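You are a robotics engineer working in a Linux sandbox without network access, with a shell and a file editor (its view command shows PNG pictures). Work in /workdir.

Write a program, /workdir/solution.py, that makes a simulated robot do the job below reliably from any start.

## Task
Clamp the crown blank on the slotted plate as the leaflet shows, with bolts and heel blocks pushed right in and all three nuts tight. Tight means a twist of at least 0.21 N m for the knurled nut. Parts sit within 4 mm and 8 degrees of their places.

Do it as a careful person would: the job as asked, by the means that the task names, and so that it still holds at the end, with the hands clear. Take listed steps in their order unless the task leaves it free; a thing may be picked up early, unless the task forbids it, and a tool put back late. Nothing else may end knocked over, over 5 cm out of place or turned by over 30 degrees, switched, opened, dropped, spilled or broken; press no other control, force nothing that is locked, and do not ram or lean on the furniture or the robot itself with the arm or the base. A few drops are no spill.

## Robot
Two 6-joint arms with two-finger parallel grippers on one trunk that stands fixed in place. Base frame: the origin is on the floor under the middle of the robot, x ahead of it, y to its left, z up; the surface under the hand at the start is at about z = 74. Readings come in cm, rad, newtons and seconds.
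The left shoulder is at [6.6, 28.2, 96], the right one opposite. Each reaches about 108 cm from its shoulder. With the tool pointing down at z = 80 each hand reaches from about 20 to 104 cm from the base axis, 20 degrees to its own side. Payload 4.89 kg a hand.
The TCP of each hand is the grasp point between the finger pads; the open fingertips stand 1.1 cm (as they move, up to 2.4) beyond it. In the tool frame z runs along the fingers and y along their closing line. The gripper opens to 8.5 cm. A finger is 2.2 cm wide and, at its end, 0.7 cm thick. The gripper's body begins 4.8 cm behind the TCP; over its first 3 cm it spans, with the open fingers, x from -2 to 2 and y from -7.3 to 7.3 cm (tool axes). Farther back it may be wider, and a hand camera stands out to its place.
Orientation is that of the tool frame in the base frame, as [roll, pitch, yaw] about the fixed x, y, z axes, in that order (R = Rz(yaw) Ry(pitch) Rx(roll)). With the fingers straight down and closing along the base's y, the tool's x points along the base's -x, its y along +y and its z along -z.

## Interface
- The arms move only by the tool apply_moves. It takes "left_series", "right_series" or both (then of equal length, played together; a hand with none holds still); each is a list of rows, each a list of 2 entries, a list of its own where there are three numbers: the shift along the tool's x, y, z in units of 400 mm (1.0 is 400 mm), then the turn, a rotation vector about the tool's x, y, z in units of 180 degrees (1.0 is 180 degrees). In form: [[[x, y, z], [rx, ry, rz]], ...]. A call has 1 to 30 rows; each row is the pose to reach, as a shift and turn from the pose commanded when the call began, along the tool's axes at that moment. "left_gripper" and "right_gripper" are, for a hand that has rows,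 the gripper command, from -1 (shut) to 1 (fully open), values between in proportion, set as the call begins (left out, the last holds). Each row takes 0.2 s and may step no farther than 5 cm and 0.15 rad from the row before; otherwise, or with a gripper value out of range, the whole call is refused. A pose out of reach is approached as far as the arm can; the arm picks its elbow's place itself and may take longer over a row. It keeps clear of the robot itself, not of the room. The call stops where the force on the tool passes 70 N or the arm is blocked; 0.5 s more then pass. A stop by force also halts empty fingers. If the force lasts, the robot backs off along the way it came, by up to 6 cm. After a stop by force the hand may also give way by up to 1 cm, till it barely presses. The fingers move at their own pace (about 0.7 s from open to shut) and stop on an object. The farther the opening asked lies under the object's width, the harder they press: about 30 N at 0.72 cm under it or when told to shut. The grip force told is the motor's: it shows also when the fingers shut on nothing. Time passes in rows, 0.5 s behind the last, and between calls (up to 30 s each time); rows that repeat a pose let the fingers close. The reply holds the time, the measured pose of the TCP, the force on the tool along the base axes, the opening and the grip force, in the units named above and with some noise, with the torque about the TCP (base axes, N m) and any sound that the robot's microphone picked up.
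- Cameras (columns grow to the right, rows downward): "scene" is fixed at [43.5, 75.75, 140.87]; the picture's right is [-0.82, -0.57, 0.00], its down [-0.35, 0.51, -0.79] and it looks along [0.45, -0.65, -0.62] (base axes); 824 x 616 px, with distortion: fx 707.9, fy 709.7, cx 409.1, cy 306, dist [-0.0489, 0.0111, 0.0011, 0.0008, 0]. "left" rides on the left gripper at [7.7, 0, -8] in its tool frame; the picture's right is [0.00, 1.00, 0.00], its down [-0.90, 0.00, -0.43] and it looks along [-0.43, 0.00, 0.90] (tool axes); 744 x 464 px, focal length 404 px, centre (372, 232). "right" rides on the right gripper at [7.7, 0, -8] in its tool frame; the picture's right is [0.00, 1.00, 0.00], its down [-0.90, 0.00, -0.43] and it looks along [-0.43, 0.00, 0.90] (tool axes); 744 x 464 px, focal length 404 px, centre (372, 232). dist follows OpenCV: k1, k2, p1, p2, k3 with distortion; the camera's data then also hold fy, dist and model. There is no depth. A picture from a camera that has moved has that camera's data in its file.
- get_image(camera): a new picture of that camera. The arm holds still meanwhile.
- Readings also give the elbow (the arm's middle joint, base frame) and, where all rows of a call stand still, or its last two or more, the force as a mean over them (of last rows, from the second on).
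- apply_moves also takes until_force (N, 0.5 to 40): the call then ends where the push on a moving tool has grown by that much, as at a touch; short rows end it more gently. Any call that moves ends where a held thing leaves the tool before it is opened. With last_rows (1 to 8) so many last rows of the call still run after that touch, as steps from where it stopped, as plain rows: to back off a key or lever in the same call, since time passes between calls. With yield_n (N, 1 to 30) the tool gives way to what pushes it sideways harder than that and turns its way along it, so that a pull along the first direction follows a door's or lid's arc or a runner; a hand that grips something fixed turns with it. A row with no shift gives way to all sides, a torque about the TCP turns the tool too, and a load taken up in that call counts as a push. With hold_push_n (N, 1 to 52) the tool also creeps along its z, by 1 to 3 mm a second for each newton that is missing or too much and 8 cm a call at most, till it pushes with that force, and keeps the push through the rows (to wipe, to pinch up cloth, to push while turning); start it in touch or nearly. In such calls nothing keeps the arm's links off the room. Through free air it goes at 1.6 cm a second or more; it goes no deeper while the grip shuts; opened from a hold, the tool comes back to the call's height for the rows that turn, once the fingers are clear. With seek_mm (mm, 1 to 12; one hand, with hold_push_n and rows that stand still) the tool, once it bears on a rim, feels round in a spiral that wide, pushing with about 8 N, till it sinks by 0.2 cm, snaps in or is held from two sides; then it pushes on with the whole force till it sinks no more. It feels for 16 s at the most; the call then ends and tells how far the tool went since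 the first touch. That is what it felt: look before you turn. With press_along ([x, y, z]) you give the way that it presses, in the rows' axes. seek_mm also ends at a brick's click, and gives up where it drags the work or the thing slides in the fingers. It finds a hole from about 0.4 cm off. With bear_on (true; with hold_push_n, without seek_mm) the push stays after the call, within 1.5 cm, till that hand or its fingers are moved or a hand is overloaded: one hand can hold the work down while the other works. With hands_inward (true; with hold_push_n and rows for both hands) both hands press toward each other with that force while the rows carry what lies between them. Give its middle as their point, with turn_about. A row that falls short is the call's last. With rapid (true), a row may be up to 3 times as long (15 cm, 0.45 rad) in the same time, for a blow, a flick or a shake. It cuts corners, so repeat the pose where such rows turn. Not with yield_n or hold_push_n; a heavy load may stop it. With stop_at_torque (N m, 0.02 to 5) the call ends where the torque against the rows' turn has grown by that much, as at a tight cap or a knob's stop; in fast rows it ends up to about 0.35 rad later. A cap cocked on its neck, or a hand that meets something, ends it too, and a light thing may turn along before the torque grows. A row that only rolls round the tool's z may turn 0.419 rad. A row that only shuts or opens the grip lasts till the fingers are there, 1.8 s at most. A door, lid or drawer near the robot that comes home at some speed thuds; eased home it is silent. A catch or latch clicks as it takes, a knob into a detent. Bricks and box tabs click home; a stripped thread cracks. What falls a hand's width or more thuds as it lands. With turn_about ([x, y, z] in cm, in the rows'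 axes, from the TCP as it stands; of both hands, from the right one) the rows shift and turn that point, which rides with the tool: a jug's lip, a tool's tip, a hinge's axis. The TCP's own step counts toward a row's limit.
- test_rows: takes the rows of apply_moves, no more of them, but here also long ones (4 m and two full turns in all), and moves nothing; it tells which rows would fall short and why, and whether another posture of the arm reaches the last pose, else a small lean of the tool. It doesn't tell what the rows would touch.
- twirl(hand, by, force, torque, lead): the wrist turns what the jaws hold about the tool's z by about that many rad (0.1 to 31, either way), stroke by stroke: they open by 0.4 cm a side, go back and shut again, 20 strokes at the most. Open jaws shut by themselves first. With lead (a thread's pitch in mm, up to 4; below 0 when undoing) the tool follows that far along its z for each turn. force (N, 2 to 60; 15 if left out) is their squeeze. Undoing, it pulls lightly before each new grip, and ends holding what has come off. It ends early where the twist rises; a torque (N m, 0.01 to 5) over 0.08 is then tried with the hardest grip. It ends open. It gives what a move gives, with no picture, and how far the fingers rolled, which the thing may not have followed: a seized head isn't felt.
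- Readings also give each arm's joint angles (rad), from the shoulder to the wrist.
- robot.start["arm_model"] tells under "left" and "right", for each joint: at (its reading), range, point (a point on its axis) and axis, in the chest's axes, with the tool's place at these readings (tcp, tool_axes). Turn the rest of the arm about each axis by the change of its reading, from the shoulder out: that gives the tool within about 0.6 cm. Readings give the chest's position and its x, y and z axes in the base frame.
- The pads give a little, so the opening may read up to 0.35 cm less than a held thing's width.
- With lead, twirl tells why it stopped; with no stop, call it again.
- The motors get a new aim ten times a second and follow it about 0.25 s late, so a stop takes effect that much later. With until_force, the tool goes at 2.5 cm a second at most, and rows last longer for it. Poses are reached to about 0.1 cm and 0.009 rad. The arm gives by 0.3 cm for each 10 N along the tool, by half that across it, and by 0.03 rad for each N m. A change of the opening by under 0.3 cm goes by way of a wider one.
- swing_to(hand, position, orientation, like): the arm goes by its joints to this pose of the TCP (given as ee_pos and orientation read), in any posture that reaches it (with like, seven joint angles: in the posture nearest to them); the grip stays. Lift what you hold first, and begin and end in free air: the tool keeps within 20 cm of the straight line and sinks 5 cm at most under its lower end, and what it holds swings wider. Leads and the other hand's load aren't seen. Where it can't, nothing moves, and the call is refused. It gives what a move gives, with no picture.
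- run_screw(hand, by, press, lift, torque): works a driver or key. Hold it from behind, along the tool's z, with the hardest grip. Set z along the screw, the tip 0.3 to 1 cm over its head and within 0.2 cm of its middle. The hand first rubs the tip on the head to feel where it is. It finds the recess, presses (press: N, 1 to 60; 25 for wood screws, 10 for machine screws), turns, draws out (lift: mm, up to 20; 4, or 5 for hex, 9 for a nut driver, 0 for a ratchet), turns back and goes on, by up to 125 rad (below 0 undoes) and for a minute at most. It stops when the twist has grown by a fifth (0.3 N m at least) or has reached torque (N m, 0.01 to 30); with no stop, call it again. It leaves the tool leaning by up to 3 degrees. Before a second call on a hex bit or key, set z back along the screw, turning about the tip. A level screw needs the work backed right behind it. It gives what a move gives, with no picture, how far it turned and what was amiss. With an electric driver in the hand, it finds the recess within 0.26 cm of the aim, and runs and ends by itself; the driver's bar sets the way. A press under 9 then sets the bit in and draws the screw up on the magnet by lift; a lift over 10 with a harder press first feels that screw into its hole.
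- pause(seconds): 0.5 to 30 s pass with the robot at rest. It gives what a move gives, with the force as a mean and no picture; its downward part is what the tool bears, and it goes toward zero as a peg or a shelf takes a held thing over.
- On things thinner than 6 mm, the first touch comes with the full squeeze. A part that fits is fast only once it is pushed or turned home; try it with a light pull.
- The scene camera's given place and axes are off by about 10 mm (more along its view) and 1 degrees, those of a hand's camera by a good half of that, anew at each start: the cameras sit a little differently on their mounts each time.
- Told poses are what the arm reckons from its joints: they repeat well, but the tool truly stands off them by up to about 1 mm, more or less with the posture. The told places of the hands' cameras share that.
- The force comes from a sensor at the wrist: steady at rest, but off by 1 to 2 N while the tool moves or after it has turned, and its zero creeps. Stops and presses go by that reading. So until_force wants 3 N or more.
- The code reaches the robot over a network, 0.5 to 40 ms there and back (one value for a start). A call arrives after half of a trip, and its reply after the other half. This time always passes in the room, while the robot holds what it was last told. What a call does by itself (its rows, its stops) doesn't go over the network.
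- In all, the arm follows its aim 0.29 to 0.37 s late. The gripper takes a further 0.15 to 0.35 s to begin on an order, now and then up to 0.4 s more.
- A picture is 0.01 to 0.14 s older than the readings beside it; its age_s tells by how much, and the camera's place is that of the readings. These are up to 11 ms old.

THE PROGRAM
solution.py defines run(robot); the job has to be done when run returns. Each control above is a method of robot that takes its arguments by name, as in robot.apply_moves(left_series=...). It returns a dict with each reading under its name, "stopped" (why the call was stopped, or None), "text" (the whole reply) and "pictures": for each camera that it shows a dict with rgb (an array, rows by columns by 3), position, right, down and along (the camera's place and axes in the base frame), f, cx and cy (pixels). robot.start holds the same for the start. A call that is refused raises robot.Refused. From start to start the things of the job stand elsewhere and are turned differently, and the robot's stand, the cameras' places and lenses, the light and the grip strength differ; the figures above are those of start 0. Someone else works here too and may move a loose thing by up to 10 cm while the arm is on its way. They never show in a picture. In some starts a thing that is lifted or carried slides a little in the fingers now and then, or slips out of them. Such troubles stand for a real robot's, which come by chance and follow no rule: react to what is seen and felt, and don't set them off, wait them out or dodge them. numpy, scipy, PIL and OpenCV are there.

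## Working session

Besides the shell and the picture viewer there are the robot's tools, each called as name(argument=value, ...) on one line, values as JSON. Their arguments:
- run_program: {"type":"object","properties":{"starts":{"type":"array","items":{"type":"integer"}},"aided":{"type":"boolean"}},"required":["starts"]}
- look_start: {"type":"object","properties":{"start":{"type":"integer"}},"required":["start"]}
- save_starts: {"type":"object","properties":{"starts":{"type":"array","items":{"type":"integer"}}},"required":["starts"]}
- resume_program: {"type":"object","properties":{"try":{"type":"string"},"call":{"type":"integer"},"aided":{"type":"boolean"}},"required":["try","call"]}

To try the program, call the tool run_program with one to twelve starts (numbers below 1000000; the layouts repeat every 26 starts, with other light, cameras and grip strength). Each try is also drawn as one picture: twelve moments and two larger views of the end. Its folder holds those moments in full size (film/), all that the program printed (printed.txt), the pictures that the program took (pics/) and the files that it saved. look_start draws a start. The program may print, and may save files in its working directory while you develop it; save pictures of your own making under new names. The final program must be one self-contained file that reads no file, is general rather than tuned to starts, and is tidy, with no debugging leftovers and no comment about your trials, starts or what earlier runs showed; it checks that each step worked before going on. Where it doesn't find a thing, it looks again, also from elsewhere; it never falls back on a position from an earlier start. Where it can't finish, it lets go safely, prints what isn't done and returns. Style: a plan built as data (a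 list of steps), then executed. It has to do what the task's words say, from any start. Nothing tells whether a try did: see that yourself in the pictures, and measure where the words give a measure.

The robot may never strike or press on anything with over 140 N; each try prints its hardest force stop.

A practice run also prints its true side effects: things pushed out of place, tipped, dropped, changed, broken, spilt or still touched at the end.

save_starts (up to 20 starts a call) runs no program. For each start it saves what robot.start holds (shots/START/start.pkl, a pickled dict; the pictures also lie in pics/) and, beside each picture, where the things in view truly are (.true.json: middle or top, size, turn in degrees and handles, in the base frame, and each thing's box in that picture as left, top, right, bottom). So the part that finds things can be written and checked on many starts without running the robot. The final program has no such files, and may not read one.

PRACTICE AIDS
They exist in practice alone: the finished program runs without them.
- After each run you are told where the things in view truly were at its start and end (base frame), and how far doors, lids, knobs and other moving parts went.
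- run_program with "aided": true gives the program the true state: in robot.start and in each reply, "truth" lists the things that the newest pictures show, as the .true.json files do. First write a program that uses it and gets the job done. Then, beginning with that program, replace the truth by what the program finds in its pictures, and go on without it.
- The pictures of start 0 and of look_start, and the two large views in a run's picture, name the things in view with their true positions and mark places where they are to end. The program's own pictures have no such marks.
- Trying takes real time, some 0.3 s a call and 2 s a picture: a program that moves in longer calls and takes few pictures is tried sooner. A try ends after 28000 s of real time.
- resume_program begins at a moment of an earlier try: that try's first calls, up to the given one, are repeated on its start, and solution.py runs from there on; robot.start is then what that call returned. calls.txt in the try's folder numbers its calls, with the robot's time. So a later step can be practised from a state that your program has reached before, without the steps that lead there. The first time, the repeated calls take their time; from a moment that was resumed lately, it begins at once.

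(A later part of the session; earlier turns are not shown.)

View /workdir/runs/027_start290/film.png

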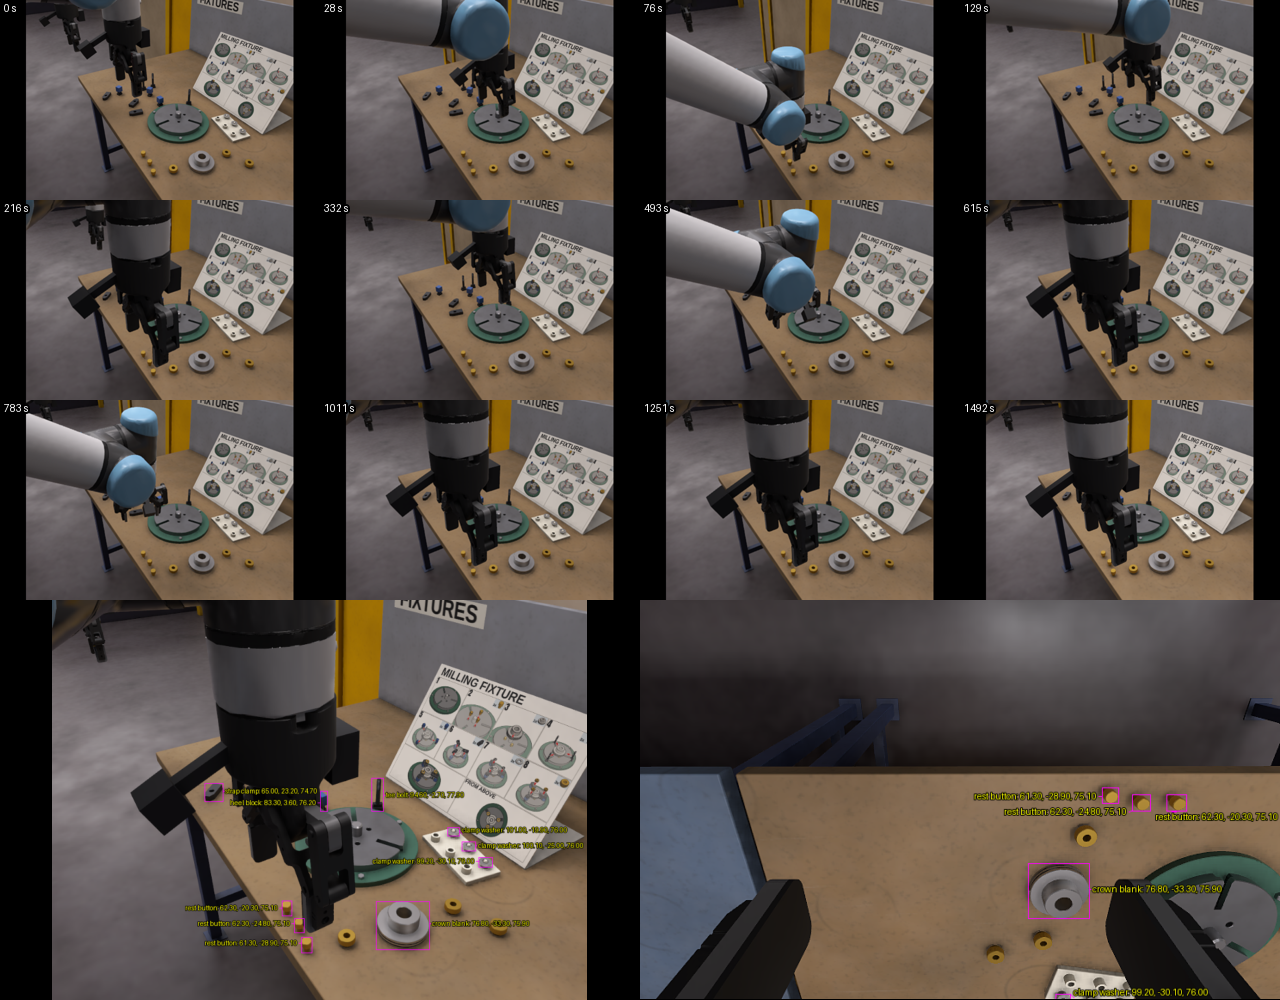

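```bash
cd /workdir && cat src/f_world.py
```

```text
# ------------------------------------------------------- what is on the table

POSSIBLE, PLAUSIBLE, CERTAIN = 0.33, 0.42, 0.55     # scores of a find


def sweep(pictures, marks, centre, span):
    """The pose near centre (x, y, z, yaw) at which the marks (points, colour) show best, and how well."""
    for step in (np.array([2, 2, 1, 0.1]), np.array([0.4, 0.4, 1, 0.02])):
        grid = centre + np.array(list(product(*map(np.arange, -span, span + 1e-6, step))))
        cos, sin = np.cos(grid[:, 3:]), np.sin(grid[:, 3:])
        merit, count = np.zeros(len(grid)), np.zeros(len(grid))
        for (x, y, z), colour in ((points.T, colour) for points, colour in marks):
            points = grid[:, None, :3] + np.stack([cos * x - sin * y, sin * x + cos * y, 0 * cos + z], -1)
            for picture in pictures:
                at = picture.index(picture.project(points))
                merit += (picture.layer(colour)[at] * picture.open[at]).sum(1, dtype=float)
                count += picture.open[at].sum(1)
        best = (merit / (count + 80)).argmax()
        centre, span = grid[best], np.minimum(span, step)
    return pose(centre[:3], centre[3] * UP), merit[best] / (count[best] + 4)


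def hit(picture, pixel, height):
    """Where the sight line of a pixel passes this height."""
    ray = picture.rays(pixel)[0]
    return picture.eye + ray * (height - picture.eye[2]) / min(ray[2], -0.05)


def offset_between(kind, A, B):
    """Distance and angle between two poses of a thing, which turns that look the same don't count in."""
    distance = norm(apply(A, kind.shape.middle) - apply(B, kind.shape.middle))
    if kind.symmetry == ROUND:
        return distance, lean_of(inverse(A) @ B)
    return distance, min(apart(A, B @ turn)[1] for turn in kind.turns)


def within(kind, A, B, limits):
    return np.less(offset_between(kind, A, B), limits).all()


def overlap(a, b):
    distance = norm(a.middle - b.middle)
    if distance > a.kind.shape.radius + b.kind.shape.radius:
        return False
    if distance < 1 and a.kind is b.kind:
        return True
    return any(other.distance(apply(one.pose, [solid.mean(0) for solid in one.kind.shape.corners])).min() < 0.15
               for one, other in ((a, b), (b, a)))


def best_find(finds):
    return max(filter(None, finds), key=lambda thing: thing.score, default=None)


def spot_plate(pictures, near, span):
    """Where the plate's green rim shows, or None."""
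    marks = [(at_height(circle(radius, 24), z), colour) for radius, z, colour in
             ((8.8, PLATE_TOP, "pale"), (10.3, RIM, "green"), (11.7, RIM, "green"), (13.2, RIM, "wood"))]
    T, merit = sweep(pictures, marks, np.r_[near, 0], np.array([*span, 0, 0]))
    return T[:3, 3] if merit > 0.58 else None


def turn_to_slots(picture, centre):
    """The plate's pose, with its first slot toward the robot."""
    def support(turn):
        _, _, offsets, weights = picture.edges(PLATE.shape, T @ about_z(turn), 3)
        return np.mean(weights * np.exp(-(offsets / 2) ** 2))
    T = fit(PLATE.shape, pose(centre), [picture], (1, 1, 1, 0, 0, 0), (10, 7, 5, 3))
    return T @ about_z(max(np.arange(SLOTS[1], SLOTS[2], 0.02), key=support))


def calibrate(arm, pictures, centre):
    """Fits the camera's mount to the edges of the plate and of the fingers. Gives the plate's pose, or None."""
    centres = {picture: spot_plate([picture], centre, (4, 4)) for picture in pictures}
    pictures = [picture for picture in pictures if centres[picture] is not None]
    if len(pictures) < 3:
        return None
    plate = turn_to_slots(pictures[0], centres[pictures[0]])
    sightings = [inverse(picture.camera) @ fit(PLATE.shape, pose(centres[picture], rotvec_of(plate)), [picture],
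                                               (1, 1, 1, 0.01, 0.01, 0.02), (10, 7, 5, 3, 2)) for picture in pictures]
    spread, moved = np.array([1, 1, 1, 0.02, 0.02, 0.02, 2, 2, 2, 0, 0, 0.2]), np.zeros(12)
    for reach in (60, 10, 6, 4, 2, 2):
        rows, offsets, weights = [], [], []
        for picture, sighting in zip(pictures, sightings):
            seen = picture.camera @ sighting
            points, slopes, offset, weight = picture.edges(PLATE.shape, seen, 2)
            offset += (slopes * (points - apply(plate @ inverse(seen), points))).sum(1)
            found = [(points, slopes, offset, weight, 1)] + [(*picture.finger_edges(reach), 0)] * (reach < 10)
            for points, slopes, offset, weight, on_plate in found:
                rows.append(np.c_[-motion_rows(points, slopes, picture.eye, picture.camera[:3, :3]),
                                  on_plate * motion_rows(points, slopes, plate[:3, 3], np.eye(3))])
                offsets.append(offset)
                weights.append(weight)
        rows, offsets, weights = map(np.concatenate, (rows, offsets, weights))
        step = robust_step(rows, offsets, weights, reach, spread, moved)
        arm.mount = arm.mount @ pose(step[:3], step[3:6])
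        plate = shifted(turned(plate, step[9:], plate[:3, 3]), step[6:9])
        moved += step
    return plate if np.median(abs(offsets[weights > 0])) < 0.7 else None


class World:
    """The things found so far."""

    def __init__(self):
        self.table = 74.0
        self.things = []
        self.spots = None       # points of the table that are well away from its edges
        self.plate = None
        self.hints = []         # finds that a single picture gave

    def loose(self, kind=None):
        return [thing for thing in self.things if not thing.fixed and kind in (None, thing.kind)]

    def besides(self, *left_out):
        return [thing for thing in self.things if thing not in left_out]

    def fixtures(self):
        return [thing for thing in self.things if thing.fixed or thing.kind is RACK]

    def rivals(self, thing):
        """The loose things that can't be there if this one is."""
        return [other for other in self.loose()
                if (other.kind is RACK) == (thing.kind is RACK) and overlap(thing, other)]

    def clearance(self, balls, things, enough=2.0):
        """The room between each set of balls (..., count, 4) and the table or the things, up to enough."""
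        points, radii = balls[..., :3].reshape(-1, 3), balls[..., 3].ravel()
        room = np.minimum(points[:, 2] - self.table - radii, enough)
        for thing in things:
            near = np.flatnonzero(points[:, 2] - radii < thing.hull[:, 2].max() + enough)
            near = near[norm(points[near] - thing.middle) - radii[near] < thing.kind.shape.radius + enough]
            if len(near):
                room[near] = np.minimum(room[near], thing.distance(points[near]) - radii[near])
        return room.reshape(balls.shape[:-1]).min(-1)

    def map_table(self, pictures):
        grid = np.dstack(np.meshgrid(np.arange(44.0, 104, 1.5), np.arange(-48.0, 49, 1.5), self.table))
        votes = 0
        for picture in pictures:
            at = picture.index(picture.project(grid))
            votes += (picture.layer("wood")[at] - 0.4) * picture.open[at]
        wood = cv2.morphologyEx((votes > 0).astype(np.uint8), cv2.MORPH_OPEN, np.ones((3, 3)))
        self.spots = grid[cv2.erode(cv2.dilate(wood, np.ones((9, 9))), np.ones((15, 15)), borderValue=0) > 0]

    def find_leaflet(self, pictures):
        along = np.linspace(-20, 20, 24)
        margins = [*product((0.2, 0.8), along), *product((0.8, 2, 3, 4), (-20.6, -19.5, 19.5, 20.6))]
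        board = [(x, y, 0.65 + 1.73 * x) for x, y in margins]
        around = [(x, y, 0.65 + 1.73 * x) for x, y in product((0, 0.8, 2, 3), (-22.5, -21.4, 21.4, 22.5))]
        around += product((-0.6, -1.5), along, [0])
        T, merit = sweep(pictures, [(np.array(board), "pale"), (np.array(around), "wood")],
                         np.array([105, 0, self.table, 0]), np.array([20, 40, 0, 0.6]))
        if merit > 0.7:
            self.things.append(Thing(LEAFLET, T, fixed=True))
        return merit > 0.7

    def unexplained(self, picture, on_fixtures):
        """The pixels over the table that show nothing known, with or without those of things that parts can lie on."""
        count, labels, stats, _ = cv2.connectedComponentsWithStats((picture.layer("wood") > 0.5).astype(np.uint8))
        wood = np.isin(labels, [k for k in range(1, count) if stats[k, 4] > 4000])
        table = np.zeros(wood.shape, np.uint8)
        if wood.any():
            cv2.fillConvexPoly(table, cv2.convexHull(np.argwhere(wood)[:, ::-1].astype(np.int32)), 1)
        free = (table > 0) & picture.open
        for thing in self.things:
            if thing.score > CERTAIN and not (on_fixtures and thing.kind in CARRIERS):
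                free &= ~picture.mask(thing.kind.shape, thing.pose, 4 if thing.fixed else 2)
        return free

    def patches(self, picture, kind, on_fixtures):
        """Middles and half sizes (px) of the patches of the kind's colour; large ones come in tiles."""
        colour = kind.colours[-1]
        free = self.unexplained(picture, on_fixtures or colour in ("brass", "blue"))
        mask = ((picture.layer(colour) > 0.5) & free).astype(np.uint8)
        mask = cv2.morphologyEx(mask, cv2.MORPH_OPEN, np.ones((3, 3)))
        mask = cv2.morphologyEx(mask, cv2.MORPH_CLOSE, np.ones((7, 7)))
        for stats in cv2.connectedComponentsWithStats(mask)[2][1:]:
            corner, size = stats[:2], stats[2:4]
            spot = hit(picture, corner + size / 2, self.table)
            scale = picture.scale(spot)
            tiles = np.ceil(size / (scale * (2.5 * kind.shape.radius + 1)))
            for tile in product(*map(np.arange, tiles)):
                low, high = (corner + (np.add(tile, k) * size / tiles).astype(int) for k in (0, 1))
                area = mask[low[1]:high[1], low[0]:high[0]].sum() / scale ** 2
                if area > 0.1 * kind.shape.radius ** 2 and norm(spot[:2]) < 125:
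                    yield (low + high) / 2, (high - low) * (0.25 if tiles.max() == 1 else 0.5) + 0.4 * scale

    def supports(self, picture, pixel, kind):
        """The heights of what a thing seen at this pixel could be lying on."""
        heights = [self.table]
        for thing in self.things:
            if kind is not RACK and thing.kind in CARRIERS:
                for solid in thing.kind.shape.corners:
                    top = solid[:, 2].max() + thing.pose[2, 3]
                    spot = hit(picture, pixel, top + min(kind.shape.middle[2], 1.5))
                    under, over = thing.distance(at_height([spot[:2]], top - 0.3, top + 0.6))
                    if np.ptp(solid[:, 0]) > 4 and under < 0.5 and over > -0.5:
                        heights.append(top)
        return heights

    def guesses(self, picture, kind, rests, pixel, half):
        """The few distinct poses that suit a patch best."""
        found = []
        for height in self.supports(picture, pixel, kind):
            step = max(2, 0.22 * picture.scale(hit(picture, pixel, height)))
            shifts = np.array(list(product(*(np.arange(-h, h, step) for h in half))))
            for rest in rests:
                middle = apply(rest, kind.shape.middle)
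                centred = shifted(rest, hit(picture, pixel, height + middle[2]) - middle)
                shift, merit = picture.best_shift(kind, centred, shifts)
                found.append((merit, shifted(rest, hit(picture, pixel + shift, height + middle[2]) - middle)))
        chosen = []
        for merit, T in sorted(found, key=lambda guess: -guess[0])[:20]:
            if merit > 0.8 and not any(within(kind, T, other, (0.7, 0.2)) for other in chosen):
                chosen.append(T)
        return chosen[:8]

    def weigh(self, kind, T, pictures, spread=FLAT, least=1.1, known=None):
        """The thing as fitted to those pictures that show it best, with its score; None if they show too little."""
        thing = Thing(kind, T)
        others = self.besides(known, *self.rivals(thing))
        shares = {picture: picture.sees(thing.hull).mean() for picture in pictures}
        views = sorted((picture for picture in pictures if shares[picture] > 0.4),
                       key=lambda picture: -shares[picture] * picture.scale(thing.middle))[:5]
        if not views:
            return None
        thing.pose = fit(kind.shape, T, views, spread, (8, 6, 4, 3, 2, 2) if spread is FREE else (4, 3, 2), others)
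        scores, shares = np.transpose([
            view.likeness(kind, fit(kind.shape, thing.pose, [view], (0.07, 0.07, 0.02, 0, 0, 0), (2,), others), others)
            for view in views])
        thing.score = scores @ shares / (shares.sum() + 0.1) - 0.04 * (lean_of(thing.pose) > 0.3 or spread is FREE)
        return thing if shares.sum() > least and thing.hull[:, 2].min() > self.table - 0.45 else None

    def way_up(self, thing, picture):
        """The thing's pose, turned over if it is a nut on its head, whose edges fit an upright one about as well."""
        if thing.kind is NUT and lean_of(thing.pose) < 0.5:
            flipped = self.weigh(NUT, thing.pose @ NUT.resting(ON_HEAD), [picture], least=0.25)
            if flipped and flipped.score > 0.65 * thing.score:
                return flipped.pose
        return thing.pose

    def confirm(self, thing, picture):
        """Finds the thing within a cm of where it should be and notes its pose. False if it is seen to be gone."""
        pixel, height = picture.project(thing.middle), thing.middle[2]
        shifts = np.array(list(product(np.linspace(-0.8, 0.8, 15), repeat=2))) * picture.scale(thing.middle)
        shift, _ = picture.best_shift(thing.kind, thing.pose, shifts)
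        starts = thing.pose, shifted(thing.pose, hit(picture, pixel + shift, height) - thing.middle)
        flatness = ramp(unit(picture.eye - thing.middle)[2], 0.65, 0.3)
        spread = np.add(FLAT, (0, 0, 0.3 * flatness, 0, 0, 0))
        finds = [self.weigh(thing.kind, T, [picture], spread, least=0.25) for T in starts]
        if finds[0]:
            seen = max(filter(None, finds), key=lambda find: find.score - 0.15 * norm(find.middle - thing.middle))
            if seen.score < POSSIBLE:
                return False
            thing.pose = self.way_up(seen, picture)
        return True

    def plate_drift(self, pictures, load=()):
        """The small move from where the plate is on the map to where these pictures show it."""
        others = self.besides(self.plate) + list(load)
        seen = fit(PLATE.shape, self.plate.pose, pictures, (0.1, 0.1, 0.01, 0, 0, 0.002), (4, 3, 2), others)
        return seen @ inverse(self.plate.pose)

    def admit(self, thing):
        """Takes a find in, unless something better is known there."""
        if thing and thing.score > PLAUSIBLE:
            rivals = self.rivals(thing)
            if all(thing.score > rival.score for rival in rivals):
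                self.things = self.besides(*rivals) + [thing]

    def lacking(self, kind, score=PLAUSIBLE):
        return kind.count - sum(thing.kind is kind and thing.score > score for thing in self.things)

    def sift(self, kind, guesses, picture, pictures, spread=FLAT):
        """Fits the guesses to their picture, weighs the likelier ones against all pictures and admits the best."""
        finds = [Thing(kind, fit(kind.shape, T, [picture], spread)) for T in guesses]
        finds = [replace(find, score=picture.likeness(kind, find.pose)[0]) for find in finds
                 if not any(overlap(find, other) for other in self.fixtures() if other.fixed or kind is not RACK)]
        finds = [find for find in finds if find.score > max(0.25, 0.75 * best_find(finds).score)]
        self.hints += finds
        self.admit(best_find(self.weigh(kind, find.pose, pictures, spread) for find in finds))

    def search(self, kind, picture, pictures, on_fixtures):
        for pixel, half in self.patches(picture, kind, on_fixtures):
            self.sift(kind, self.guesses(picture, kind, kind.rests, pixel, half), picture, pictures)

    def search_aslant(self, kind, picture, pictures):
        """The slow search for a part that leans on something or is half hidden."""
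        for pixel, half in self.patches(picture, kind, True):
            half = np.maximum(half, 0.8 * kind.shape.radius * picture.scale(hit(picture, pixel, self.table)))
            rounds = (about_z(yaw_of(picture.camera)) @ kind.all_round(down) for down in kind.downs + kind.slants)
            if self.lacking(kind, CERTAIN) > 0:
                guesses = [T for rests in rounds for T in self.guesses(picture, kind, rests, pixel, half)[:2]]
                self.sift(kind, guesses, picture, pictures, FREE)

    def search_rack(self, pictures):
        for rack in self.loose(RACK):
            self.admit(self.weigh(RACK, rack.pose @ about_z(PI), pictures))
        contents = (WASHER, at_height(PEGS, 1.8)), (BUTTON, at_height(CUPS, 1.1))
        for rack, (kind, places) in product(self.loose(RACK), contents):
            for place in places:
                self.admit(self.weigh(kind, rack.pose @ pose(place), pictures))

    def search_seats(self, kind, slots, pictures):
        """Seeks a missing part in these seats and on its way into them."""
        seat = SEATS[kind]
        heights = np.arange(0, seat.entry - 0.3, 0.8) if seat.entry else [0]
        places = product(np.arange(0, seat.run + 0.1, 0.5), [0], heights)
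        turns = np.arange(-1.2, 1.3, 0.3) if kind is STRAP else [0]
        offsets = np.array([pose(place, turn * UP) for place, turn in product(places, turns)])
        for slot in slots:
            if self.lacking(kind) > 0:
                self.admit(best_find(self.weigh(kind, T, pictures) for T in seat.pose(self.plate.pose, slot) @ offsets))

    def take_stock(self, pictures, on_fixtures=False):
        """Checks the loose things that the pictures should show, and seeks those that are lacking."""
        for thing in self.loose():
            seen = self.weigh(thing.kind, thing.pose, pictures) or thing
            thing.pose, thing.score = seen.pose, seen.score
        self.things = [thing for thing in self.things if thing.score > PLAUSIBLE]
        self.search_rack(pictures)
        for picture, kind in product(pictures, MOVABLE):
            if self.lacking(kind, CERTAIN) > 0:
                self.search(kind, picture, pictures, on_fixtures)
                if kind is RACK:
                    self.search_rack(pictures)
        for kind in MOVABLE:
            spare = sorted(self.loose(kind), key=lambda thing: thing.score)[:max(0, -self.lacking(kind))]
            self.things = self.besides(*spare)
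```

```bash
cd /workdir && cat src/h_job.py
```

```text
# ------------------------------------------------------------- doing the work

OVERVIEW = ((70, 33, 38, 20), (95, 33, 42, 35), (95, 11, 42, 35), (70, 11, 38, 20))     # x, y, distance, slant
NEAR_EDGE = ((61, 11, 38, 10), (61, 33, 38, 10))
PLATE_VIEWS = ((29, 0, 15, 8.5), (27, -65, 30, 5), (27, 65, 20, 2.5))   # distance, heading, slant, finger gap
IN_PLACE = (0.3, rad(6.5))      # a part counts as seated within this distance and angle
FREE_RUN = 31.5                 # so far a nut turns freely, less a margin
TIGHT = 0.21                    # N m


class Job:
    """The skills, and what has been achieved so far."""

    def __init__(self, robot):
        self.arms = [Arm(robot, "left"), Arm(robot, "right")]
        self.world = World()
        self.planner = Planner(self.world, self.arms)
        self.seated = {}        # (kind, slot): the part
        self.turned = dict.fromkeys(range(3), 0.0)      # slot: how far its nut has been run down
        self.twists = {}        # (slot, twist asked for): the twist that the nut was felt to bear
        self.faults = None      # what the last inspection found
        self.load = None        # the part in the active hand, with its pose in the tool frame
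        self.last_seen = None   # where the latest part went missing

    # ---- getting about

    def use(self, arm):
        for other in self.arms:
            if other is not arm and apart(other.pose, other.rest)[0] > 3:
                self.travel(other, other.rest)
        self.planner.active = arm

    def travel(self, arm, goal, gap=None):
        """Goes up, across and down. An empty hand stays above all loose parts, a load as low as it can."""
        ends = arm.pose, goal

        def corners(levels):
            return [arm.within_reach(raised(T, max(0, level - T[2, 3]))) for T, level in zip(ends, levels)]

        def clear(levels):
            poses = np.array(arm.route(*corners(levels), 1.0))
            balls = [arm_balls(arm, poses, width) for width in (arm.gap, gap or arm.gap)]
            if self.load:
                points = apply(self.load.pose, self.load.kind.shape.points[::4])
                balls += [as_balls(carried(raised(poses, -sag), points)) for sag in (0, self.load.kind.sag - 0.4)]
            return self.world.clearance(np.hstack(balls).reshape(-1, 4), self.world.things) > 1.2

        lowest = self.world.table + 12 * (self.load is None and norm((goal - arm.pose)[:2, 3]) > 3)
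        levels = np.full(2, max(lowest, min(T[2, 3] for T in ends)))
        while not clear(levels) and levels[0] < self.world.table + 33:
            levels += 1.5
        for end, step in enumerate(1.5 * np.eye(2)):
            while self.load and levels[end] > ends[end][2, 3] and clear(levels - step):
                levels -= step
        arm.move(*corners(levels), goal, gap=gap)

    # ---- looking

    def view(self, arm, point, distance, heading, slant, gap=WIDE_OPEN):
        self.use(arm)
        self.travel(arm, arm.viewpoint(point, distance, heading, slant), gap)
        return arm.look()

    def overview(self, arm, views, shift):
        height = self.world.table
        return [self.view(arm, (x - shift, (y + shift) * arm.sign, height), distance - abs(shift), 0, rad(slant))
                for x, y, distance, slant in views]

    def plate_views(self, arm, point, farther):
        ahead = arm.heading_to(point)
        return [self.view(arm, point, distance + farther, ahead + rad(heading) * arm.sign, rad(slant), gap)
                for distance, heading, slant, gap in PLATE_VIEWS]

    def survey(self, attempt):
        """Calibrates both hand cameras on the plate, then maps the table and what is on it."""
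        world, pictures, plate = self.world, [], None
        for arm in self.arms:
            arm.frame, arm.mount = np.eye(4), CAMERA_MOUNT
            wide = self.overview(arm, OVERVIEW, (0, 4, -4)[attempt % 3])
            centre = spot_plate(wide, (85, 0, world.table), (24, 40)) if plate is None else plate[:3, 3]
            if centre is None:
                self.arms.reverse()
                raise Setback("the plate is not to be seen")
            close = self.plate_views(arm, centre + PLATE_TOP * UP, attempt)
            seen = calibrate(arm, close + wide[2:], centre)
            if seen is None:
                raise Setback("the pictures of the plate do not agree")
            plate = seen if plate is None else plate
            arm.frame = plate @ inverse(seen)
            pictures += wide + close
        world.plate, world.table = Thing(PLATE, plate, fixed=True), plate[2, 3]
        world.things = [world.plate]
        world.map_table(pictures)
        world.find_leaflet(pictures)
        world.take_stock(pictures)

    def surveyed(self):
        return self.world.plate is not None

    def arms_near(self, point):
        return sorted(self.arms, key=lambda arm: norm(arm.base - point) - 15 * (arm is self.planner.active))

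    def look_round(self, kind, point, attempt):
        """Seeks missing parts in close pictures of this place, the quick ways first. Tells whether all are found."""
        world, arm, point = self.world, self.arms_near(point)[0], np.r_[point[:2], self.world.table + 1]
        pictures = [self.view(arm, point, distance, arm.heading_to(point) + turn + 0.2 * (attempt % 3 - 1), slant)
                    for distance, turn, slant in ((30, 0, 0.3), (25, -0.96, 0.5), (25, 0.96, 0.5))]
        for on_fixtures in (False, True):
            world.take_stock(pictures, on_fixtures)
            world.search_seats(kind, [slot for slot in range(kind.count) if not self.is_seated(kind, slot)], pictures)
            if world.lacking(kind, CERTAIN) <= 0:
                return True
        for picture in pictures:
            world.search_aslant(kind, picture, pictures)
        return world.lacking(kind, CERTAIN if attempt % 3 == 2 else PLAUSIBLE) <= 0

    def look_for(self, kind, attempt):
        """Seeks missing parts: where one was last seen, all over the table, and where something looked like one."""
        world, pictures = self.world, []
        visited = [world.plate.middle if self.last_seen is None else self.last_seen]
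        if self.look_round(kind, visited[0], attempt):
            return
        for arm in self.arms_near(visited[0]):
            pictures = self.overview(arm, OVERVIEW + NEAR_EDGE, (4, -4, 0)[attempt % 3]) + pictures
            world.take_stock(pictures)
            if world.lacking(kind, CERTAIN) <= 0:
                return
            known = np.array(visited + [part.middle for part in world.loose() if part.score > CERTAIN])
            hint = best_find(hint for hint in world.hints if hint.kind is kind and norm(known - hint.middle).min() > 3)
            visited.append((hint or world.plate).middle)
            if self.look_round(kind, visited[-1], attempt):
                return

    def lose(self, part):
        self.world.things, self.last_seen = self.world.besides(part), part.middle

    # ---- picking and placing

    def approach(self, move):
        """Looks at the part from close by and sets the open fingers down at it. Gives the pose aimed at."""
        arm, part, grip, planned = move.arm, move.part, move.grip, move.part.pose
        self.use(arm)
        self.travel(arm, raised(move.start @ grip.tool, hover_height(part)), min(grip.width + 3, WIDE_OPEN))
        self.planner.tried.append(move.start @ grip.tool)
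        if not self.world.confirm(part, arm.look()):
            self.lose(part)
            raise Setback(f"the {part.kind.name} is no longer where it was")
        if not within(part.kind, planned, part.pose, (0.5, 0.2)):
            raise Setback(f"the {part.kind.name} lies otherwise than planned for")
        target = part.pose @ inverse(planned) @ move.start @ grip.tool
        arm.move(raised(target, hover_height(part) - 1.2), gap=grip.width + SLACK)
        self.lose(part)
        if arm.feel(target) > 0.3:
            raise Setback(f"the fingers met something on their way to the {part.kind.name}")
        return target

    def wipe(self, move):
        """Pushes the part along, or draws it along under the fingertips if they rest on it."""
        arm, part, shift = move.arm, move.part, (move.way[-1] - move.way[0])[:3, 3]
        start = self.approach(move)
        if arm_balls(arm, start, 0)[:, 2].min() > part.hull[:, 2].max() - 0.05:
            poses = [start] * 8 + arm.route(start, shifted(start, shift), 0.2)
            arm.play(poses, hold_push_n=5, press_along=list(-start[2, :3]))
        else:
            arm.feel(shifted(start, shift + 0.6 * unit(shift)), unit(shift), 8)
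        arm.move(raised(arm.pose, hover_height(part)), step=1.5)

    def take(self, move):
        arm, kind, grip = move.arm, move.part.kind, move.grip
        target = self.approach(move)
        miss = (inverse(arm.pose) @ target)[:3, 3] * (1, 0, 1)
        arm.set_gap(0)
        if not -0.36 < arm.gap - grip.width < 0.25:
            arm.set_gap(max(arm.gap, grip.width) + SLACK)
            raise Setback(f"the fingers did not close on the {kind.name} as they should")
        self.load = Thing(kind, pose(miss) @ inverse(grip.tool))

    def lift(self, arm):
        """Lifts the load off gently, and leaves it if something holds it."""
        start = arm.pose
        if arm.feel(raised(start, 1.2), UP, force=20) > 0.5:
            arm.move(start)
            self.release(arm, 0)
            raise Setback("the part does not come off freely")

    def in_hand(self, picture):
        """Notes how the load sits in the fingers. Gives how far it has slid, or inf if it is not seen."""
        kind, due = self.load.kind, Thing(self.load.kind, picture.tool @ self.load.pose)
        closing = unit(picture.tool[:3, 1] * (1, 1, 0))
        axes, spin = np.c_[np.cross(closing, UP), closing, UP], 0.1 * (kind is BOLT and lean_of(due.pose) < 0.3)

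        def find(slide, give, tip):
            seen = Thing(kind, fit(kind.shape, raised(due.pose, -slide), [picture], (0.1, 0.02, give, 0, tip, spin),
                                   (8, 5, 3, 2), axes=axes))
            doubt = min(1.5 * norm((seen.middle - due.middle)[:2]) ** 2, 0.15) - 0.08 * (not tip)
            return replace(seen, score=picture.likeness(kind, seen.pose)[0] - doubt)

        best = best_find([find(0, 0.03, 0)] + [find(slide, 0.2, 0.1) for slide in np.arange(0, kind.sag, 0.3)])
        if best.score < PLAUSIBLE:
            return np.inf
        self.load.pose = inverse(picture.tool) @ best.pose
        return norm(best.middle - due.middle)

    def release(self, arm, lift):
        """Opens the fingers and draws them off."""
        self.last_seen, self.load = apply(arm.pose, self.load.middle), None
        arm.set_gap(arm.gap + SLACK)
        arm.move(raised(arm.pose, lift), step=1.5)

    def lower(self, arm, target, seat):
        """Lowers the load into its hole or over its pin, feeling round if it lands on the rim."""
        beyond = 0 if seat.drop else 0.3
        allowed = max(1.0 if seat is ON_TABLE else 0.3, (0.65 if seat.drop else 0.4) * (seat.entry - seat.drop))
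        arm.move(raised(target, arm.pose[2, 3] - target[2, 3] - 0.5))
        if arm.feel(raised(target, -beyond)) > allowed + beyond and seat.entry:
            arm.play([arm.pose] * 2, hold_push_n=8, seek_mm=3)
            arm.feel(raised(arm.pose, target[2, 3] - beyond - arm.pose[2, 3]))
        return arm.pose[2, 3] - target[2, 3] < allowed

    def bring(self, move, seat):
        """Carries the load over the start of its way and lowers it there."""
        arm, kind = move.arm, self.load.kind
        for _ in range(3):
            self.travel(arm, raised(move.way[0], seat.entry + kind.sag + 1) @ inverse(self.load.pose))
            picture = arm.look()
            slide = self.in_hand(picture)
            tools = move.way @ inverse(self.load.pose)
            if move.final:
                tools = self.world.plate_drift([picture], [Thing(kind, picture.tool @ self.load.pose)]) @ tools
            room = self.world.clearance(arm_balls(arm, tools, arm.gap).reshape(-1, 4), self.world.things)
            if slide > 1.5 or (slide > 0.25 and (room < 0 or np.isinf(arm.strain(tools)).any())):
                raise Setback(f"the {kind.name} has slid in the fingers")
            if self.lower(arm, tools[0], seat):
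                return
        raise Setback(f"the {kind.name} does not go into its place")

    def slide_home(self, arm, way):
        """Pushes the load along its slot till it butts, giving way to the slot's sides."""
        inward = unit((way[-1] - way[0])[:3, 3])
        for force in (10, 14, 18):
            left = (way[-1] - arm.pose @ self.load.pose)[:3, 3] @ inward
            if arm.feel(shifted(arm.pose, (left + 0.5) * inward), inward, force, yield_n=3) < 0.68:
                return

    def leave(self, move, seat):
        """Takes the load to the end of its way, lets go and looks whether it stays there."""
        arm, kind = move.arm, self.load.kind
        if move.captive:
            aligned = move.way[0] @ inverse(self.load.pose)
            arm.play(arm.route(arm.pose, raised(aligned, (arm.pose - aligned)[2, 3]), 0.1), until_force=8)
        if seat.run:
            self.slide_home(arm, move.way)
        if seat.turn:
            arm.turn(seat.turn, (arm.pose @ self.load.pose)[:3, 3])
        part = Thing(kind, raised(move.way[-1], -seat.drop))
        self.release(arm, hover_height(part))
        arm.set_gap(min(arm.gap + 2, WIDE_OPEN))
        picture = arm.look()
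        if not self.world.confirm(part, picture):
            raise Setback(f"the {kind.name} is not where it was put")
        self.world.things.append(part)
        if move.final:
            part.pose = inverse(self.world.plate_drift([picture])) @ part.pose

    def carry(self, move):
        seat = SEATS[move.part.kind] if move.final else ON_TABLE
        self.take(move)
        if not move.captive:
            self.lift(move.arm)
            self.bring(move, seat)
        self.leave(move, seat)
        self.planner.tried.clear()

    def set_down(self, arm):
        """Puts the load on a free spot of the table, as it is held."""
        part = Thing(self.load.kind, arm.pose @ self.load.pose)
        grip, bottom = Grip(None, arm.gap), arm_balls(arm, arm.pose, arm.gap)[:, 2].min()
        spots = self.planner.free_spots(part, lambda spots: 0.05 * norm(spots - part.middle), 12)
        ends = np.array([shifted(arm.pose, spot - (*part.middle[:2], bottom - 0.15)) for spot in spots])
        costs = self.planner.crowding(arm, ends, grip, self.world.things) + arm.strain(raised(ends, 8))
        end = ends[np.argmin(costs + 0.2 * np.arange(len(ends)))]
        self.travel(arm, raised(end, 2 * part.kind.shape.radius + 1))
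        arm.feel(end)
        self.release(arm, 2 * part.kind.shape.radius + 1)

    def let_go(self, attempt):
        """Leaves the working hand empty and clear; a load that can't be carried off is put down where it is."""
        arm = self.planner.active or self.arms[0]
        arm.play([arm.pose] * 3)
        if self.load and arm.gap > 0.3 and not attempt:
            self.set_down(arm)
        elif self.load:
            if arm.gap > 0.3:
                arm.feel(raised(arm.pose, self.world.table + 2.6 - arm.pose[2, 3]))
            self.release(arm, 0)
        elif arm.squeeze > 1.5:
            arm.set_gap(arm.gap + SLACK)
        arm.move(raised(arm.pose, max(0, self.world.table + 13 - arm.pose[2, 3])), step=1.5)

    def note_seats(self, kind):
        """Counts the loose parts that are seen in their places as seated."""
        for part, slot in product(self.world.loose(kind), range(kind.count)):
            seat = SEATS[kind].pose(self.world.plate.pose, slot)
            if (kind, slot) not in self.seated and within(kind, part.pose, seat, IN_PLACE):
                self.seated[kind, slot], part.fixed = part, True

    def seat(self, kind, slot, attempt):
        """Makes one move toward a part of this kind in this place."""
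        if self.world.lacking(kind) > 0:
            self.world.hints.clear()
            self.look_for(kind, attempt)
            self.note_seats(kind)
        if self.is_seated(kind, slot):
            return
        if not self.world.loose(kind):
            raise Setback(f"no {kind.name} is to be found")
        move = self.planner.next_move(kind, slot)
        if move is None:
            self.lose(min(self.world.loose(kind), key=lambda part: part.score))
            raise Setback(f"no hand can get at a {kind.name}")
        (self.wipe if move.wiped else self.carry)(move)
        self.note_seats(kind)

    def is_seated(self, kind, slot):
        return (kind, slot) in self.seated

    # ---- turning the nuts

    def strokes(self, slot, longest, count):
        """Sets the open fingers round the nut anew for each stroke. Yields the arm, the nut's middle and the angle."""
        nut = self.seated[NUT, slot]
        nut.pose = SEATS[NUT].pose(self.world.plate.pose, slot) @ pose((-0.06, 0, 0))
        arm, first, angle = self.planner.stroke(nut, longest)
        self.use(arm)
        self.travel(arm, raised(first, 4), NUT.pinches[0].width + SLACK)
        drift = self.world.plate_drift([arm.look()])
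        first, middle = drift @ first, apply(drift, nut.middle)
        if arm.feel(first) > 0.3:
            raise Setback("the fingers met something on their way to the nut")
        for _ in range(count):
            yield arm, middle, angle
            arm.turn(wrap(yaw_of(arm.pose) - yaw_of(first) + angle / 2) - angle / 2, middle)
            arm.move(first)
        raise Setback("the nut keeps on turning")

    def run_down(self, slot, attempt):
        """Spins the nut most of the way down, with a grip so light that it would slip on a stop."""
        for arm, middle, angle in self.strokes(slot, 4.6, 70):
            angle = min(angle, FREE_RUN + 0.1 - self.turned[slot])
            arm.play([arm.pose] * 6, NUT.pinches[0].width - 0.4)
            arm.turn(angle, middle)
            arm.set_gap(NUT.pinches[0].width + SLACK)
            self.turned[slot] += angle
            if self.is_down(slot):
                return

    def is_down(self, slot):
        return self.turned[slot] >= FREE_RUN

    def tighten(self, slot, twist, attempt):
        """Turns the nut slowly till it bears the twist, or as much of it as the fingers can pass on.

        Strokes that go on without a stop mean that the pads slip; the aim then falls till it tells what the nut bears.
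        The sensor's drift over each stroke is taken off.
        """
        extra, misses = 0, 0
        for arm, middle, angle in self.strokes(slot, 1.35 - 2.7 * twist, 12):
            aim, before = min(twist, max(twist - 0.035 * (misses - 3), TIGHT + 0.01)), arm.torque[2]
            arm.set_gap(0)
            stopped = arm.turn(angle, middle, angle / 10, stop_at_torque=float(aim + extra))
            arm.set_gap(NUT.pinches[0].width + SLACK)
            if "torque" in (stopped or ""):
                felt = self.twists[slot, twist] = aim + extra - (arm.torque[2] - before)
                if felt > aim - 0.03 and self.is_tight(slot, twist):
                    return
                extra = min(extra + (aim - felt) / 2, 0.1)
            else:
                extra, misses = extra / 2, misses + 1

    def is_tight(self, slot, twist):
        return self.twists.get((slot, twist), 0) > min(twist - 0.03, TIGHT)

    # ---- finishing

    def inspect(self, attempt):
        """Looks the clamp over from three sides."""
        world, arm = self.world, self.planner.active
        pictures = self.plate_views(arm, world.plate.middle + 3 * UP, attempt - 3)
        plate, self.faults = world.plate_drift(pictures) @ world.plate.pose, []
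        for slot in range(3):
            self.seated[NUT, slot].pose = replace(SEATS[NUT], height=NUT_HOME).pose(plate, slot)
        for (kind, slot), part in self.seated.items():
            if kind in (BLANK, HEEL, STRAP, NUT):
                due = part.pose if kind is NUT else SEATS[kind].pose(plate, slot)
                seen = world.weigh(kind, due, pictures, least=0.3, known=part)
                if not (seen and seen.score > 0.22 and within(kind, due, seen.pose, (0.4, rad(8)))):
                    self.faults.append(kind.name)
        if self.faults:
            raise Setback("out of place: " + ", ".join(self.faults))

    def passed(self):
        return self.faults == []

    def withdraw(self, attempt):
        self.use(None)

    def withdrawn(self):
        return all(apart(arm.pose, arm.rest)[0] < 3 for arm in self.arms)
```

```bash
cd /workdir && cat src/d_vision.py && cat mont.py && cat runs/027_start290/pics/039_right.json; ls runs/027_start290/pics | wc -l
```

```text
# --------------------------------------------------------------------- seeing

COLOURS = ("wood", "brass", "blue", "green", "dark", "pale")


def tints(image):
    """Redness, yellowness and lightness of each pixel."""
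    red, green, blue = cv2.split(np.log(image + 8))
    return np.dstack([red - green, green - blue, green])


def table_tint(tint, usual):
    wood = tint[(abs(tint - (0.22, 0.31, 5)) < (0.13, 0.14, 0.9)).all(-1)]
    return np.median(wood, 0) if wood.size > 0.03 * tint.size else usual


def colour_layers(image, tint):
    """How well each pixel fits each of COLOURS, from its tint against the table's."""
    red, yellow, light = cv2.split(tint.astype(np.float32))
    glare = ramp(image[..., :2].min(-1), 212, 232) * ramp(light, 0.12, 0.22)
    wood = ramp(abs(red), 0.14, 0.07) * ramp(abs(yellow), 0.18, 0.1) * ramp(abs(light + 0.15), 0.6, 0.4)
    brass = np.maximum(ramp(yellow - 1.2 * np.minimum(red, 0) * (light > 0.2), 0.12, 0.3),
                       glare * ramp(yellow, -0.25, -0.1))
    blue = ramp(yellow, -0.4, -0.52)
    green = ramp(red, -0.24, -0.34) * ramp(yellow, -0.36, -0.26)
    plain = (1 - green) * (1 - blue) * (1 - brass)
    dark = plain * ramp(light + 1.2 * np.minimum(yellow, 0), -0.4, -0.7)
    pale = plain * ramp(yellow, -0.08, -0.17) * ramp(light, -0.7, -0.3)
    return np.dstack([wood, brass, blue, green, dark, pale])


class Picture:
    """A picture of a hand camera. Its place follows the arm's latest calibration."""

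    def __init__(self, arm, shot):
        self.arm, self.fingers = arm, finger_shape(arm.gap)
        self.focal, self.centre = shot["f"], np.array([shot["cx"], shot["cy"]]) - 0.5
        axes = Rotation.from_matrix(np.c_[shot["right"], shot["down"], shot["along"]])
        self.told = pose(shot["position"], axes.as_rotvec()) @ inverse(CAMERA_MOUNT)
        self.image = cv2.GaussianBlur(np.asarray(shot["rgb"], np.float32), (0, 0), 0.6)
        self.grain = np.median(norm(np.diff(self.image[::8], axis=1)))
        tint = tints(self.image)
        arm.table_tint = table_tint(tint[::4, ::4], arm.table_tint)
        self.layers = colour_layers(self.image, tint - arm.table_tint).astype(np.float16)
        self.open = ~self.mask(self.fingers, self.tool, 3)
        self.open[:4] = self.open[-4:] = self.open[:, :4] = self.open[:, -4:] = False

    @property
    def tool(self):
        return self.arm.frame @ self.told

    @property
    def camera(self):
        return self.tool @ self.arm.mount

    @property
    def eye(self):
        return self.camera[:3, 3]

    def project(self, points):
        local = apply(inverse(self.camera), points)
        return local[..., :2] / np.maximum(local[..., 2:], 0.5) * self.focal + self.centre

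    def rays(self, pixels):
        return np.c_[(np.atleast_2d(pixels) - self.centre) / self.focal,
                     np.ones(np.size(pixels) // 2)] @ self.camera[:3, :3].T

    def scale(self, point):
        """Pixels to the cm at this point."""
        return self.focal / max(apply(inverse(self.camera), point)[2], 1)

    def index(self, pixels):
        column, row = np.moveaxis(np.rint(pixels).astype(int), -1, 0)
        return row.clip(0, self.image.shape[0] - 1), column.clip(0, self.image.shape[1] - 1)

    def layer(self, colour):
        return self.layers[..., COLOURS.index(colour)]

    def mask(self, shape, T, margin=0):
        mask = np.zeros(self.image.shape[:2], np.uint8)
        for corners in shape.corners:
            cv2.fillConvexPoly(mask, cv2.convexHull(np.rint(self.project(apply(T, corners))).astype(np.int32)), 1)
        return cv2.dilate(mask, np.ones((2 * margin + 1,) * 2)) > 0

    def sees(self, points, others=()):
        """Which points are in the picture and hidden neither by the fingers nor by the other things."""
        seen, eye = self.open[self.index(self.project(points))], self.eye
        rays = unit(points - eye)
        for thing in others:
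            toward = thing.middle - eye
            if (toward @ toward - (rays[seen] @ toward) ** 2 < thing.kind.shape.radius ** 2).any():
                local = inverse(thing.pose)
                seen[seen] = ~thing.kind.shape.hides(apply(local, eye), apply(local, (points - 0.4 * rays)[seen]))
        return seen

    def outline(self, shape, T):
        """The edge points that face the camera, with their pixels and the normals there."""
        eye = apply(inverse(T), self.eye)
        points, tangents = shape.edges(eye)
        facing = ~shape.hides(eye, points)
        return self.trace(apply(T, points[facing]), tangents[facing] @ T[:3, :3].T)

    def trace(self, points, tangents):
        pixels = self.project(points)
        return points, pixels, unit(self.project(points + 0.01 * tangents) - pixels)[:, ::-1] * (1, -1)

    def match(self, outline, keep, reach):
        """Seeks an edge within reach (px) of each kept point.

        Gives the points, the px that each goes along its normal per cm, the offsets found and their weights.
        """
        points, pixels, normals = (values[keep] for values in outline)
        if not len(points):
            return points, points, np.zeros(0), np.zeros(0)
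        across = np.arange(-reach - 1, reach + 1.1, 0.5)
        line = pixels[:, None] + normals[:, None] * across[:, None]
        along = normals[:, None, ::-1] * (1, -1)
        strips = [cv2.remap(self.image, (line + k * along).astype(np.float32), None, cv2.INTER_CUBIC,
                            borderMode=cv2.BORDER_REPLICATE) for k in (-0.75, 0.75)]
        profile, sideways = (strips[0] + strips[1]) / 2, norm(strips[0] - strips[1])[:, 2:-2] / 1.5
        contrast = norm(profile[:, 2:] - profile[:, :-2])
        before, here, after = contrast[:, :-2], contrast[:, 1:-1], contrast[:, 2:]
        merit = here * (here >= before) * (here >= after) * np.exp(-(across[2:-2] / reach) ** 2)
        best = np.arange(len(points)), merit.argmax(1)
        bend = np.minimum(before[best] - 2 * here[best] + after[best], -1e-6)
        offsets = across[2:-2][best[1]] + np.clip(0.25 * (before[best] - after[best]) / bend, -0.5, 0.5)
        slopes = np.c_[normals * self.focal, -(normals * (pixels - self.centre)).sum(1)]
        slopes = slopes / apply(inverse(self.camera), points)[:, 2:] @ self.camera[:3, :3].T
        weights = ramp(here[best] - 2 * self.grain, 0.5, 4) * ramp(sideways[best] / (here[best] + 0.1), 0.7, 0.35)
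        return points, slopes, offsets, weights * (merit[best] > 0)

    def edges(self, shape, T, reach, others=()):
        outline = self.outline(shape, T)
        return self.match(outline, self.sees(outline[0], others), reach)

    def finger_edges(self, reach):
        outline = self.trace(apply(self.tool, self.fingers.points), self.fingers.tangents @ self.tool[:3, :3].T)
        return self.match(outline, (abs(outline[1] - self.centre) < self.centre - 8).all(1), reach)

    def probes(self, kind, T, width):
        """Pairs of pixels astride the thing's edges, with the colours due there (-1 beside the thing)."""
        points, pixels, normals = (values[::len(values) // 60 + 1] for values in self.outline(kind.shape, T))
        pairs = pixels + np.multiply.outer((-1, 1), normals) * max(1.6, width * self.scale(T[:3, 3]))
        local = inverse(T)
        ends = apply(local, self.eye + self.rays(pairs.reshape(-1, 2)))
        entries = kind.shape.entries(apply(local, self.eye), ends, 0)
        colours = np.array([COLOURS.index(colour) for colour in kind.colours])[entries.argmin(0)]
        return points, pairs, np.where(np.isfinite(entries.min(0)), colours, -1).reshape(2, -1)

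    def best_shift(self, kind, T, shifts):
        """Of these shifts (px) of the thing, the one that suits the picture best, and how well."""
        _, pairs, due = self.probes(kind, T, 0.16)
        at = self.index(pairs + shifts[:, None, None])
        inside, seen = due >= 0, self.open[at]
        colour = self.layers[(*at, np.where(inside, due, COLOURS.index(kind.colours[-1])))] * seen
        tones = self.image[at]
        contrast = ramp(abs(tones[:, 0] - tones[:, 1]).sum(-1), 12, 60) * seen.all(1)
        weights = np.where(inside, 1 / max(inside.sum(), 1), -0.5 / max((~inside).sum(), 1))
        merit = (colour * weights).sum((1, 2)) + contrast.mean(1)
        return shifts[merit.argmax()], merit.max()

    def likeness(self, kind, T, others=()):
        """How well edges and colours bear the thing out (0 to 1), and what share of it is in view.

        A leaning washer mirrors the room and, seen edge-on, fits any straight edge;
        so its colour is left out, and that direction of its edges counts which is borne out least.
        """
        outline = self.outline(kind.shape, T)
        seen = self.sees(outline[0], others)
        points, pairs, due = self.probes(kind, T, 0.16)
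        inside = (due >= 0) & self.sees(points, others)
        if seen.sum() < 10 or inside.sum() < 4:
            return 0.0, 0.0
        _, _, offsets, weights = self.match(outline, seen, 2)
        support = weights * np.exp(-(offsets / np.hypot(1.1, 0.05 * self.scale(T[:3, 3]))) ** 2)
        if kind is WASHER and abs(T[2, 2]) < 0.95:
            shares = (outline[2][seen] @ circle(1, 90).T) ** 2 + 1e-6
            return (support @ shares / shares.sum(0)).min(), seen.mean()
        fill = self.layers[(*self.index(pairs[inside]), due[inside])].astype(float).mean()
        return support.mean() * (0.3 + 0.7 * ramp(fill, 0.1, 0.7)), seen.mean()


def motion_rows(points, slopes, centre, axes):
    """How the offsets change with a shift along the axes and a turn about them through centre."""
    return np.c_[slopes @ axes, np.cross(points - centre, slopes) @ axes]


def robust_step(rows, offsets, weights, reach, spread, moved):
    """Least squares that discounts stray edges and holds the whole move to about spread."""
    step, stiffness = np.zeros(len(spread)), np.maximum(spread, 1e-6) ** -2.0
    for tolerance in np.array([2, 2, 2, 1, 1, 1, 1]) * reach / 5:
        trust = weights / (1 + ((offsets - rows @ step) / tolerance) ** 2)
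        step = np.linalg.solve(rows.T * trust @ rows + np.diag(stiffness),
                               rows.T @ (trust * offsets) - stiffness * moved)
    return step


FLAT = (0.5, 0.5, 0, 0, 0, 0.2)
FREE = (0.5, 0.5, 0.5, 0.2, 0.2, 0.2)


def fit(shape, T, pictures, spread=FLAT, reaches=(5, 3, 2), others=(), axes=np.eye(3)):
    """Moves T till the shape's edges lie on those of the pictures. spread: how far it may go and turn."""
    moved = np.zeros(6)
    for reach in reaches:
        found = [picture.edges(shape, T, reach, others) for picture in pictures]
        points, slopes, offsets, weights = map(np.concatenate, zip(*found))
        centre = apply(T, shape.middle)
        step = robust_step(motion_rows(points, slopes, centre, axes), offsets,
                           weights * 30 / (weights.sum() + 60), reach, spread, moved)
        T = shifted(turned(T, axes @ step[3:], centre), axes @ step[:3])
        moved += step
    return T


import cv2,numpy as np,pickle,sys
def mont(ims,cols,out='v/a.png'):
    h=max(i.shape[0] for i in ims); w=max(i.shape[1] for i in ims)
    ims=[cv2.copyMakeBorder(i,0,h-i.shape[0],0,w-i.shape[1],cv2.BORDER_CONSTANT) for i in ims]
    while len(ims)%cols: ims.append(ims[0]*0)
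    cv2.imwrite(out,np.vstack([np.hstack(ims[k:k+cols]) for k in range(0,len(ims),cols)])[...,::-1])
def gam(i,g=.7): return (255*(i/255.)**g).astype('u1')
{"position": [53.73, -28.24, 92.92], "right": [0.0, 1.0, -0.0016], "down": [0.9025, 0.0007, 0.4307], "along": [0.4307, -0.0015, -0.9025], "f": 404.5, "cx": 372.0, "cy": 232.0, "age_s": 0.082}330
```

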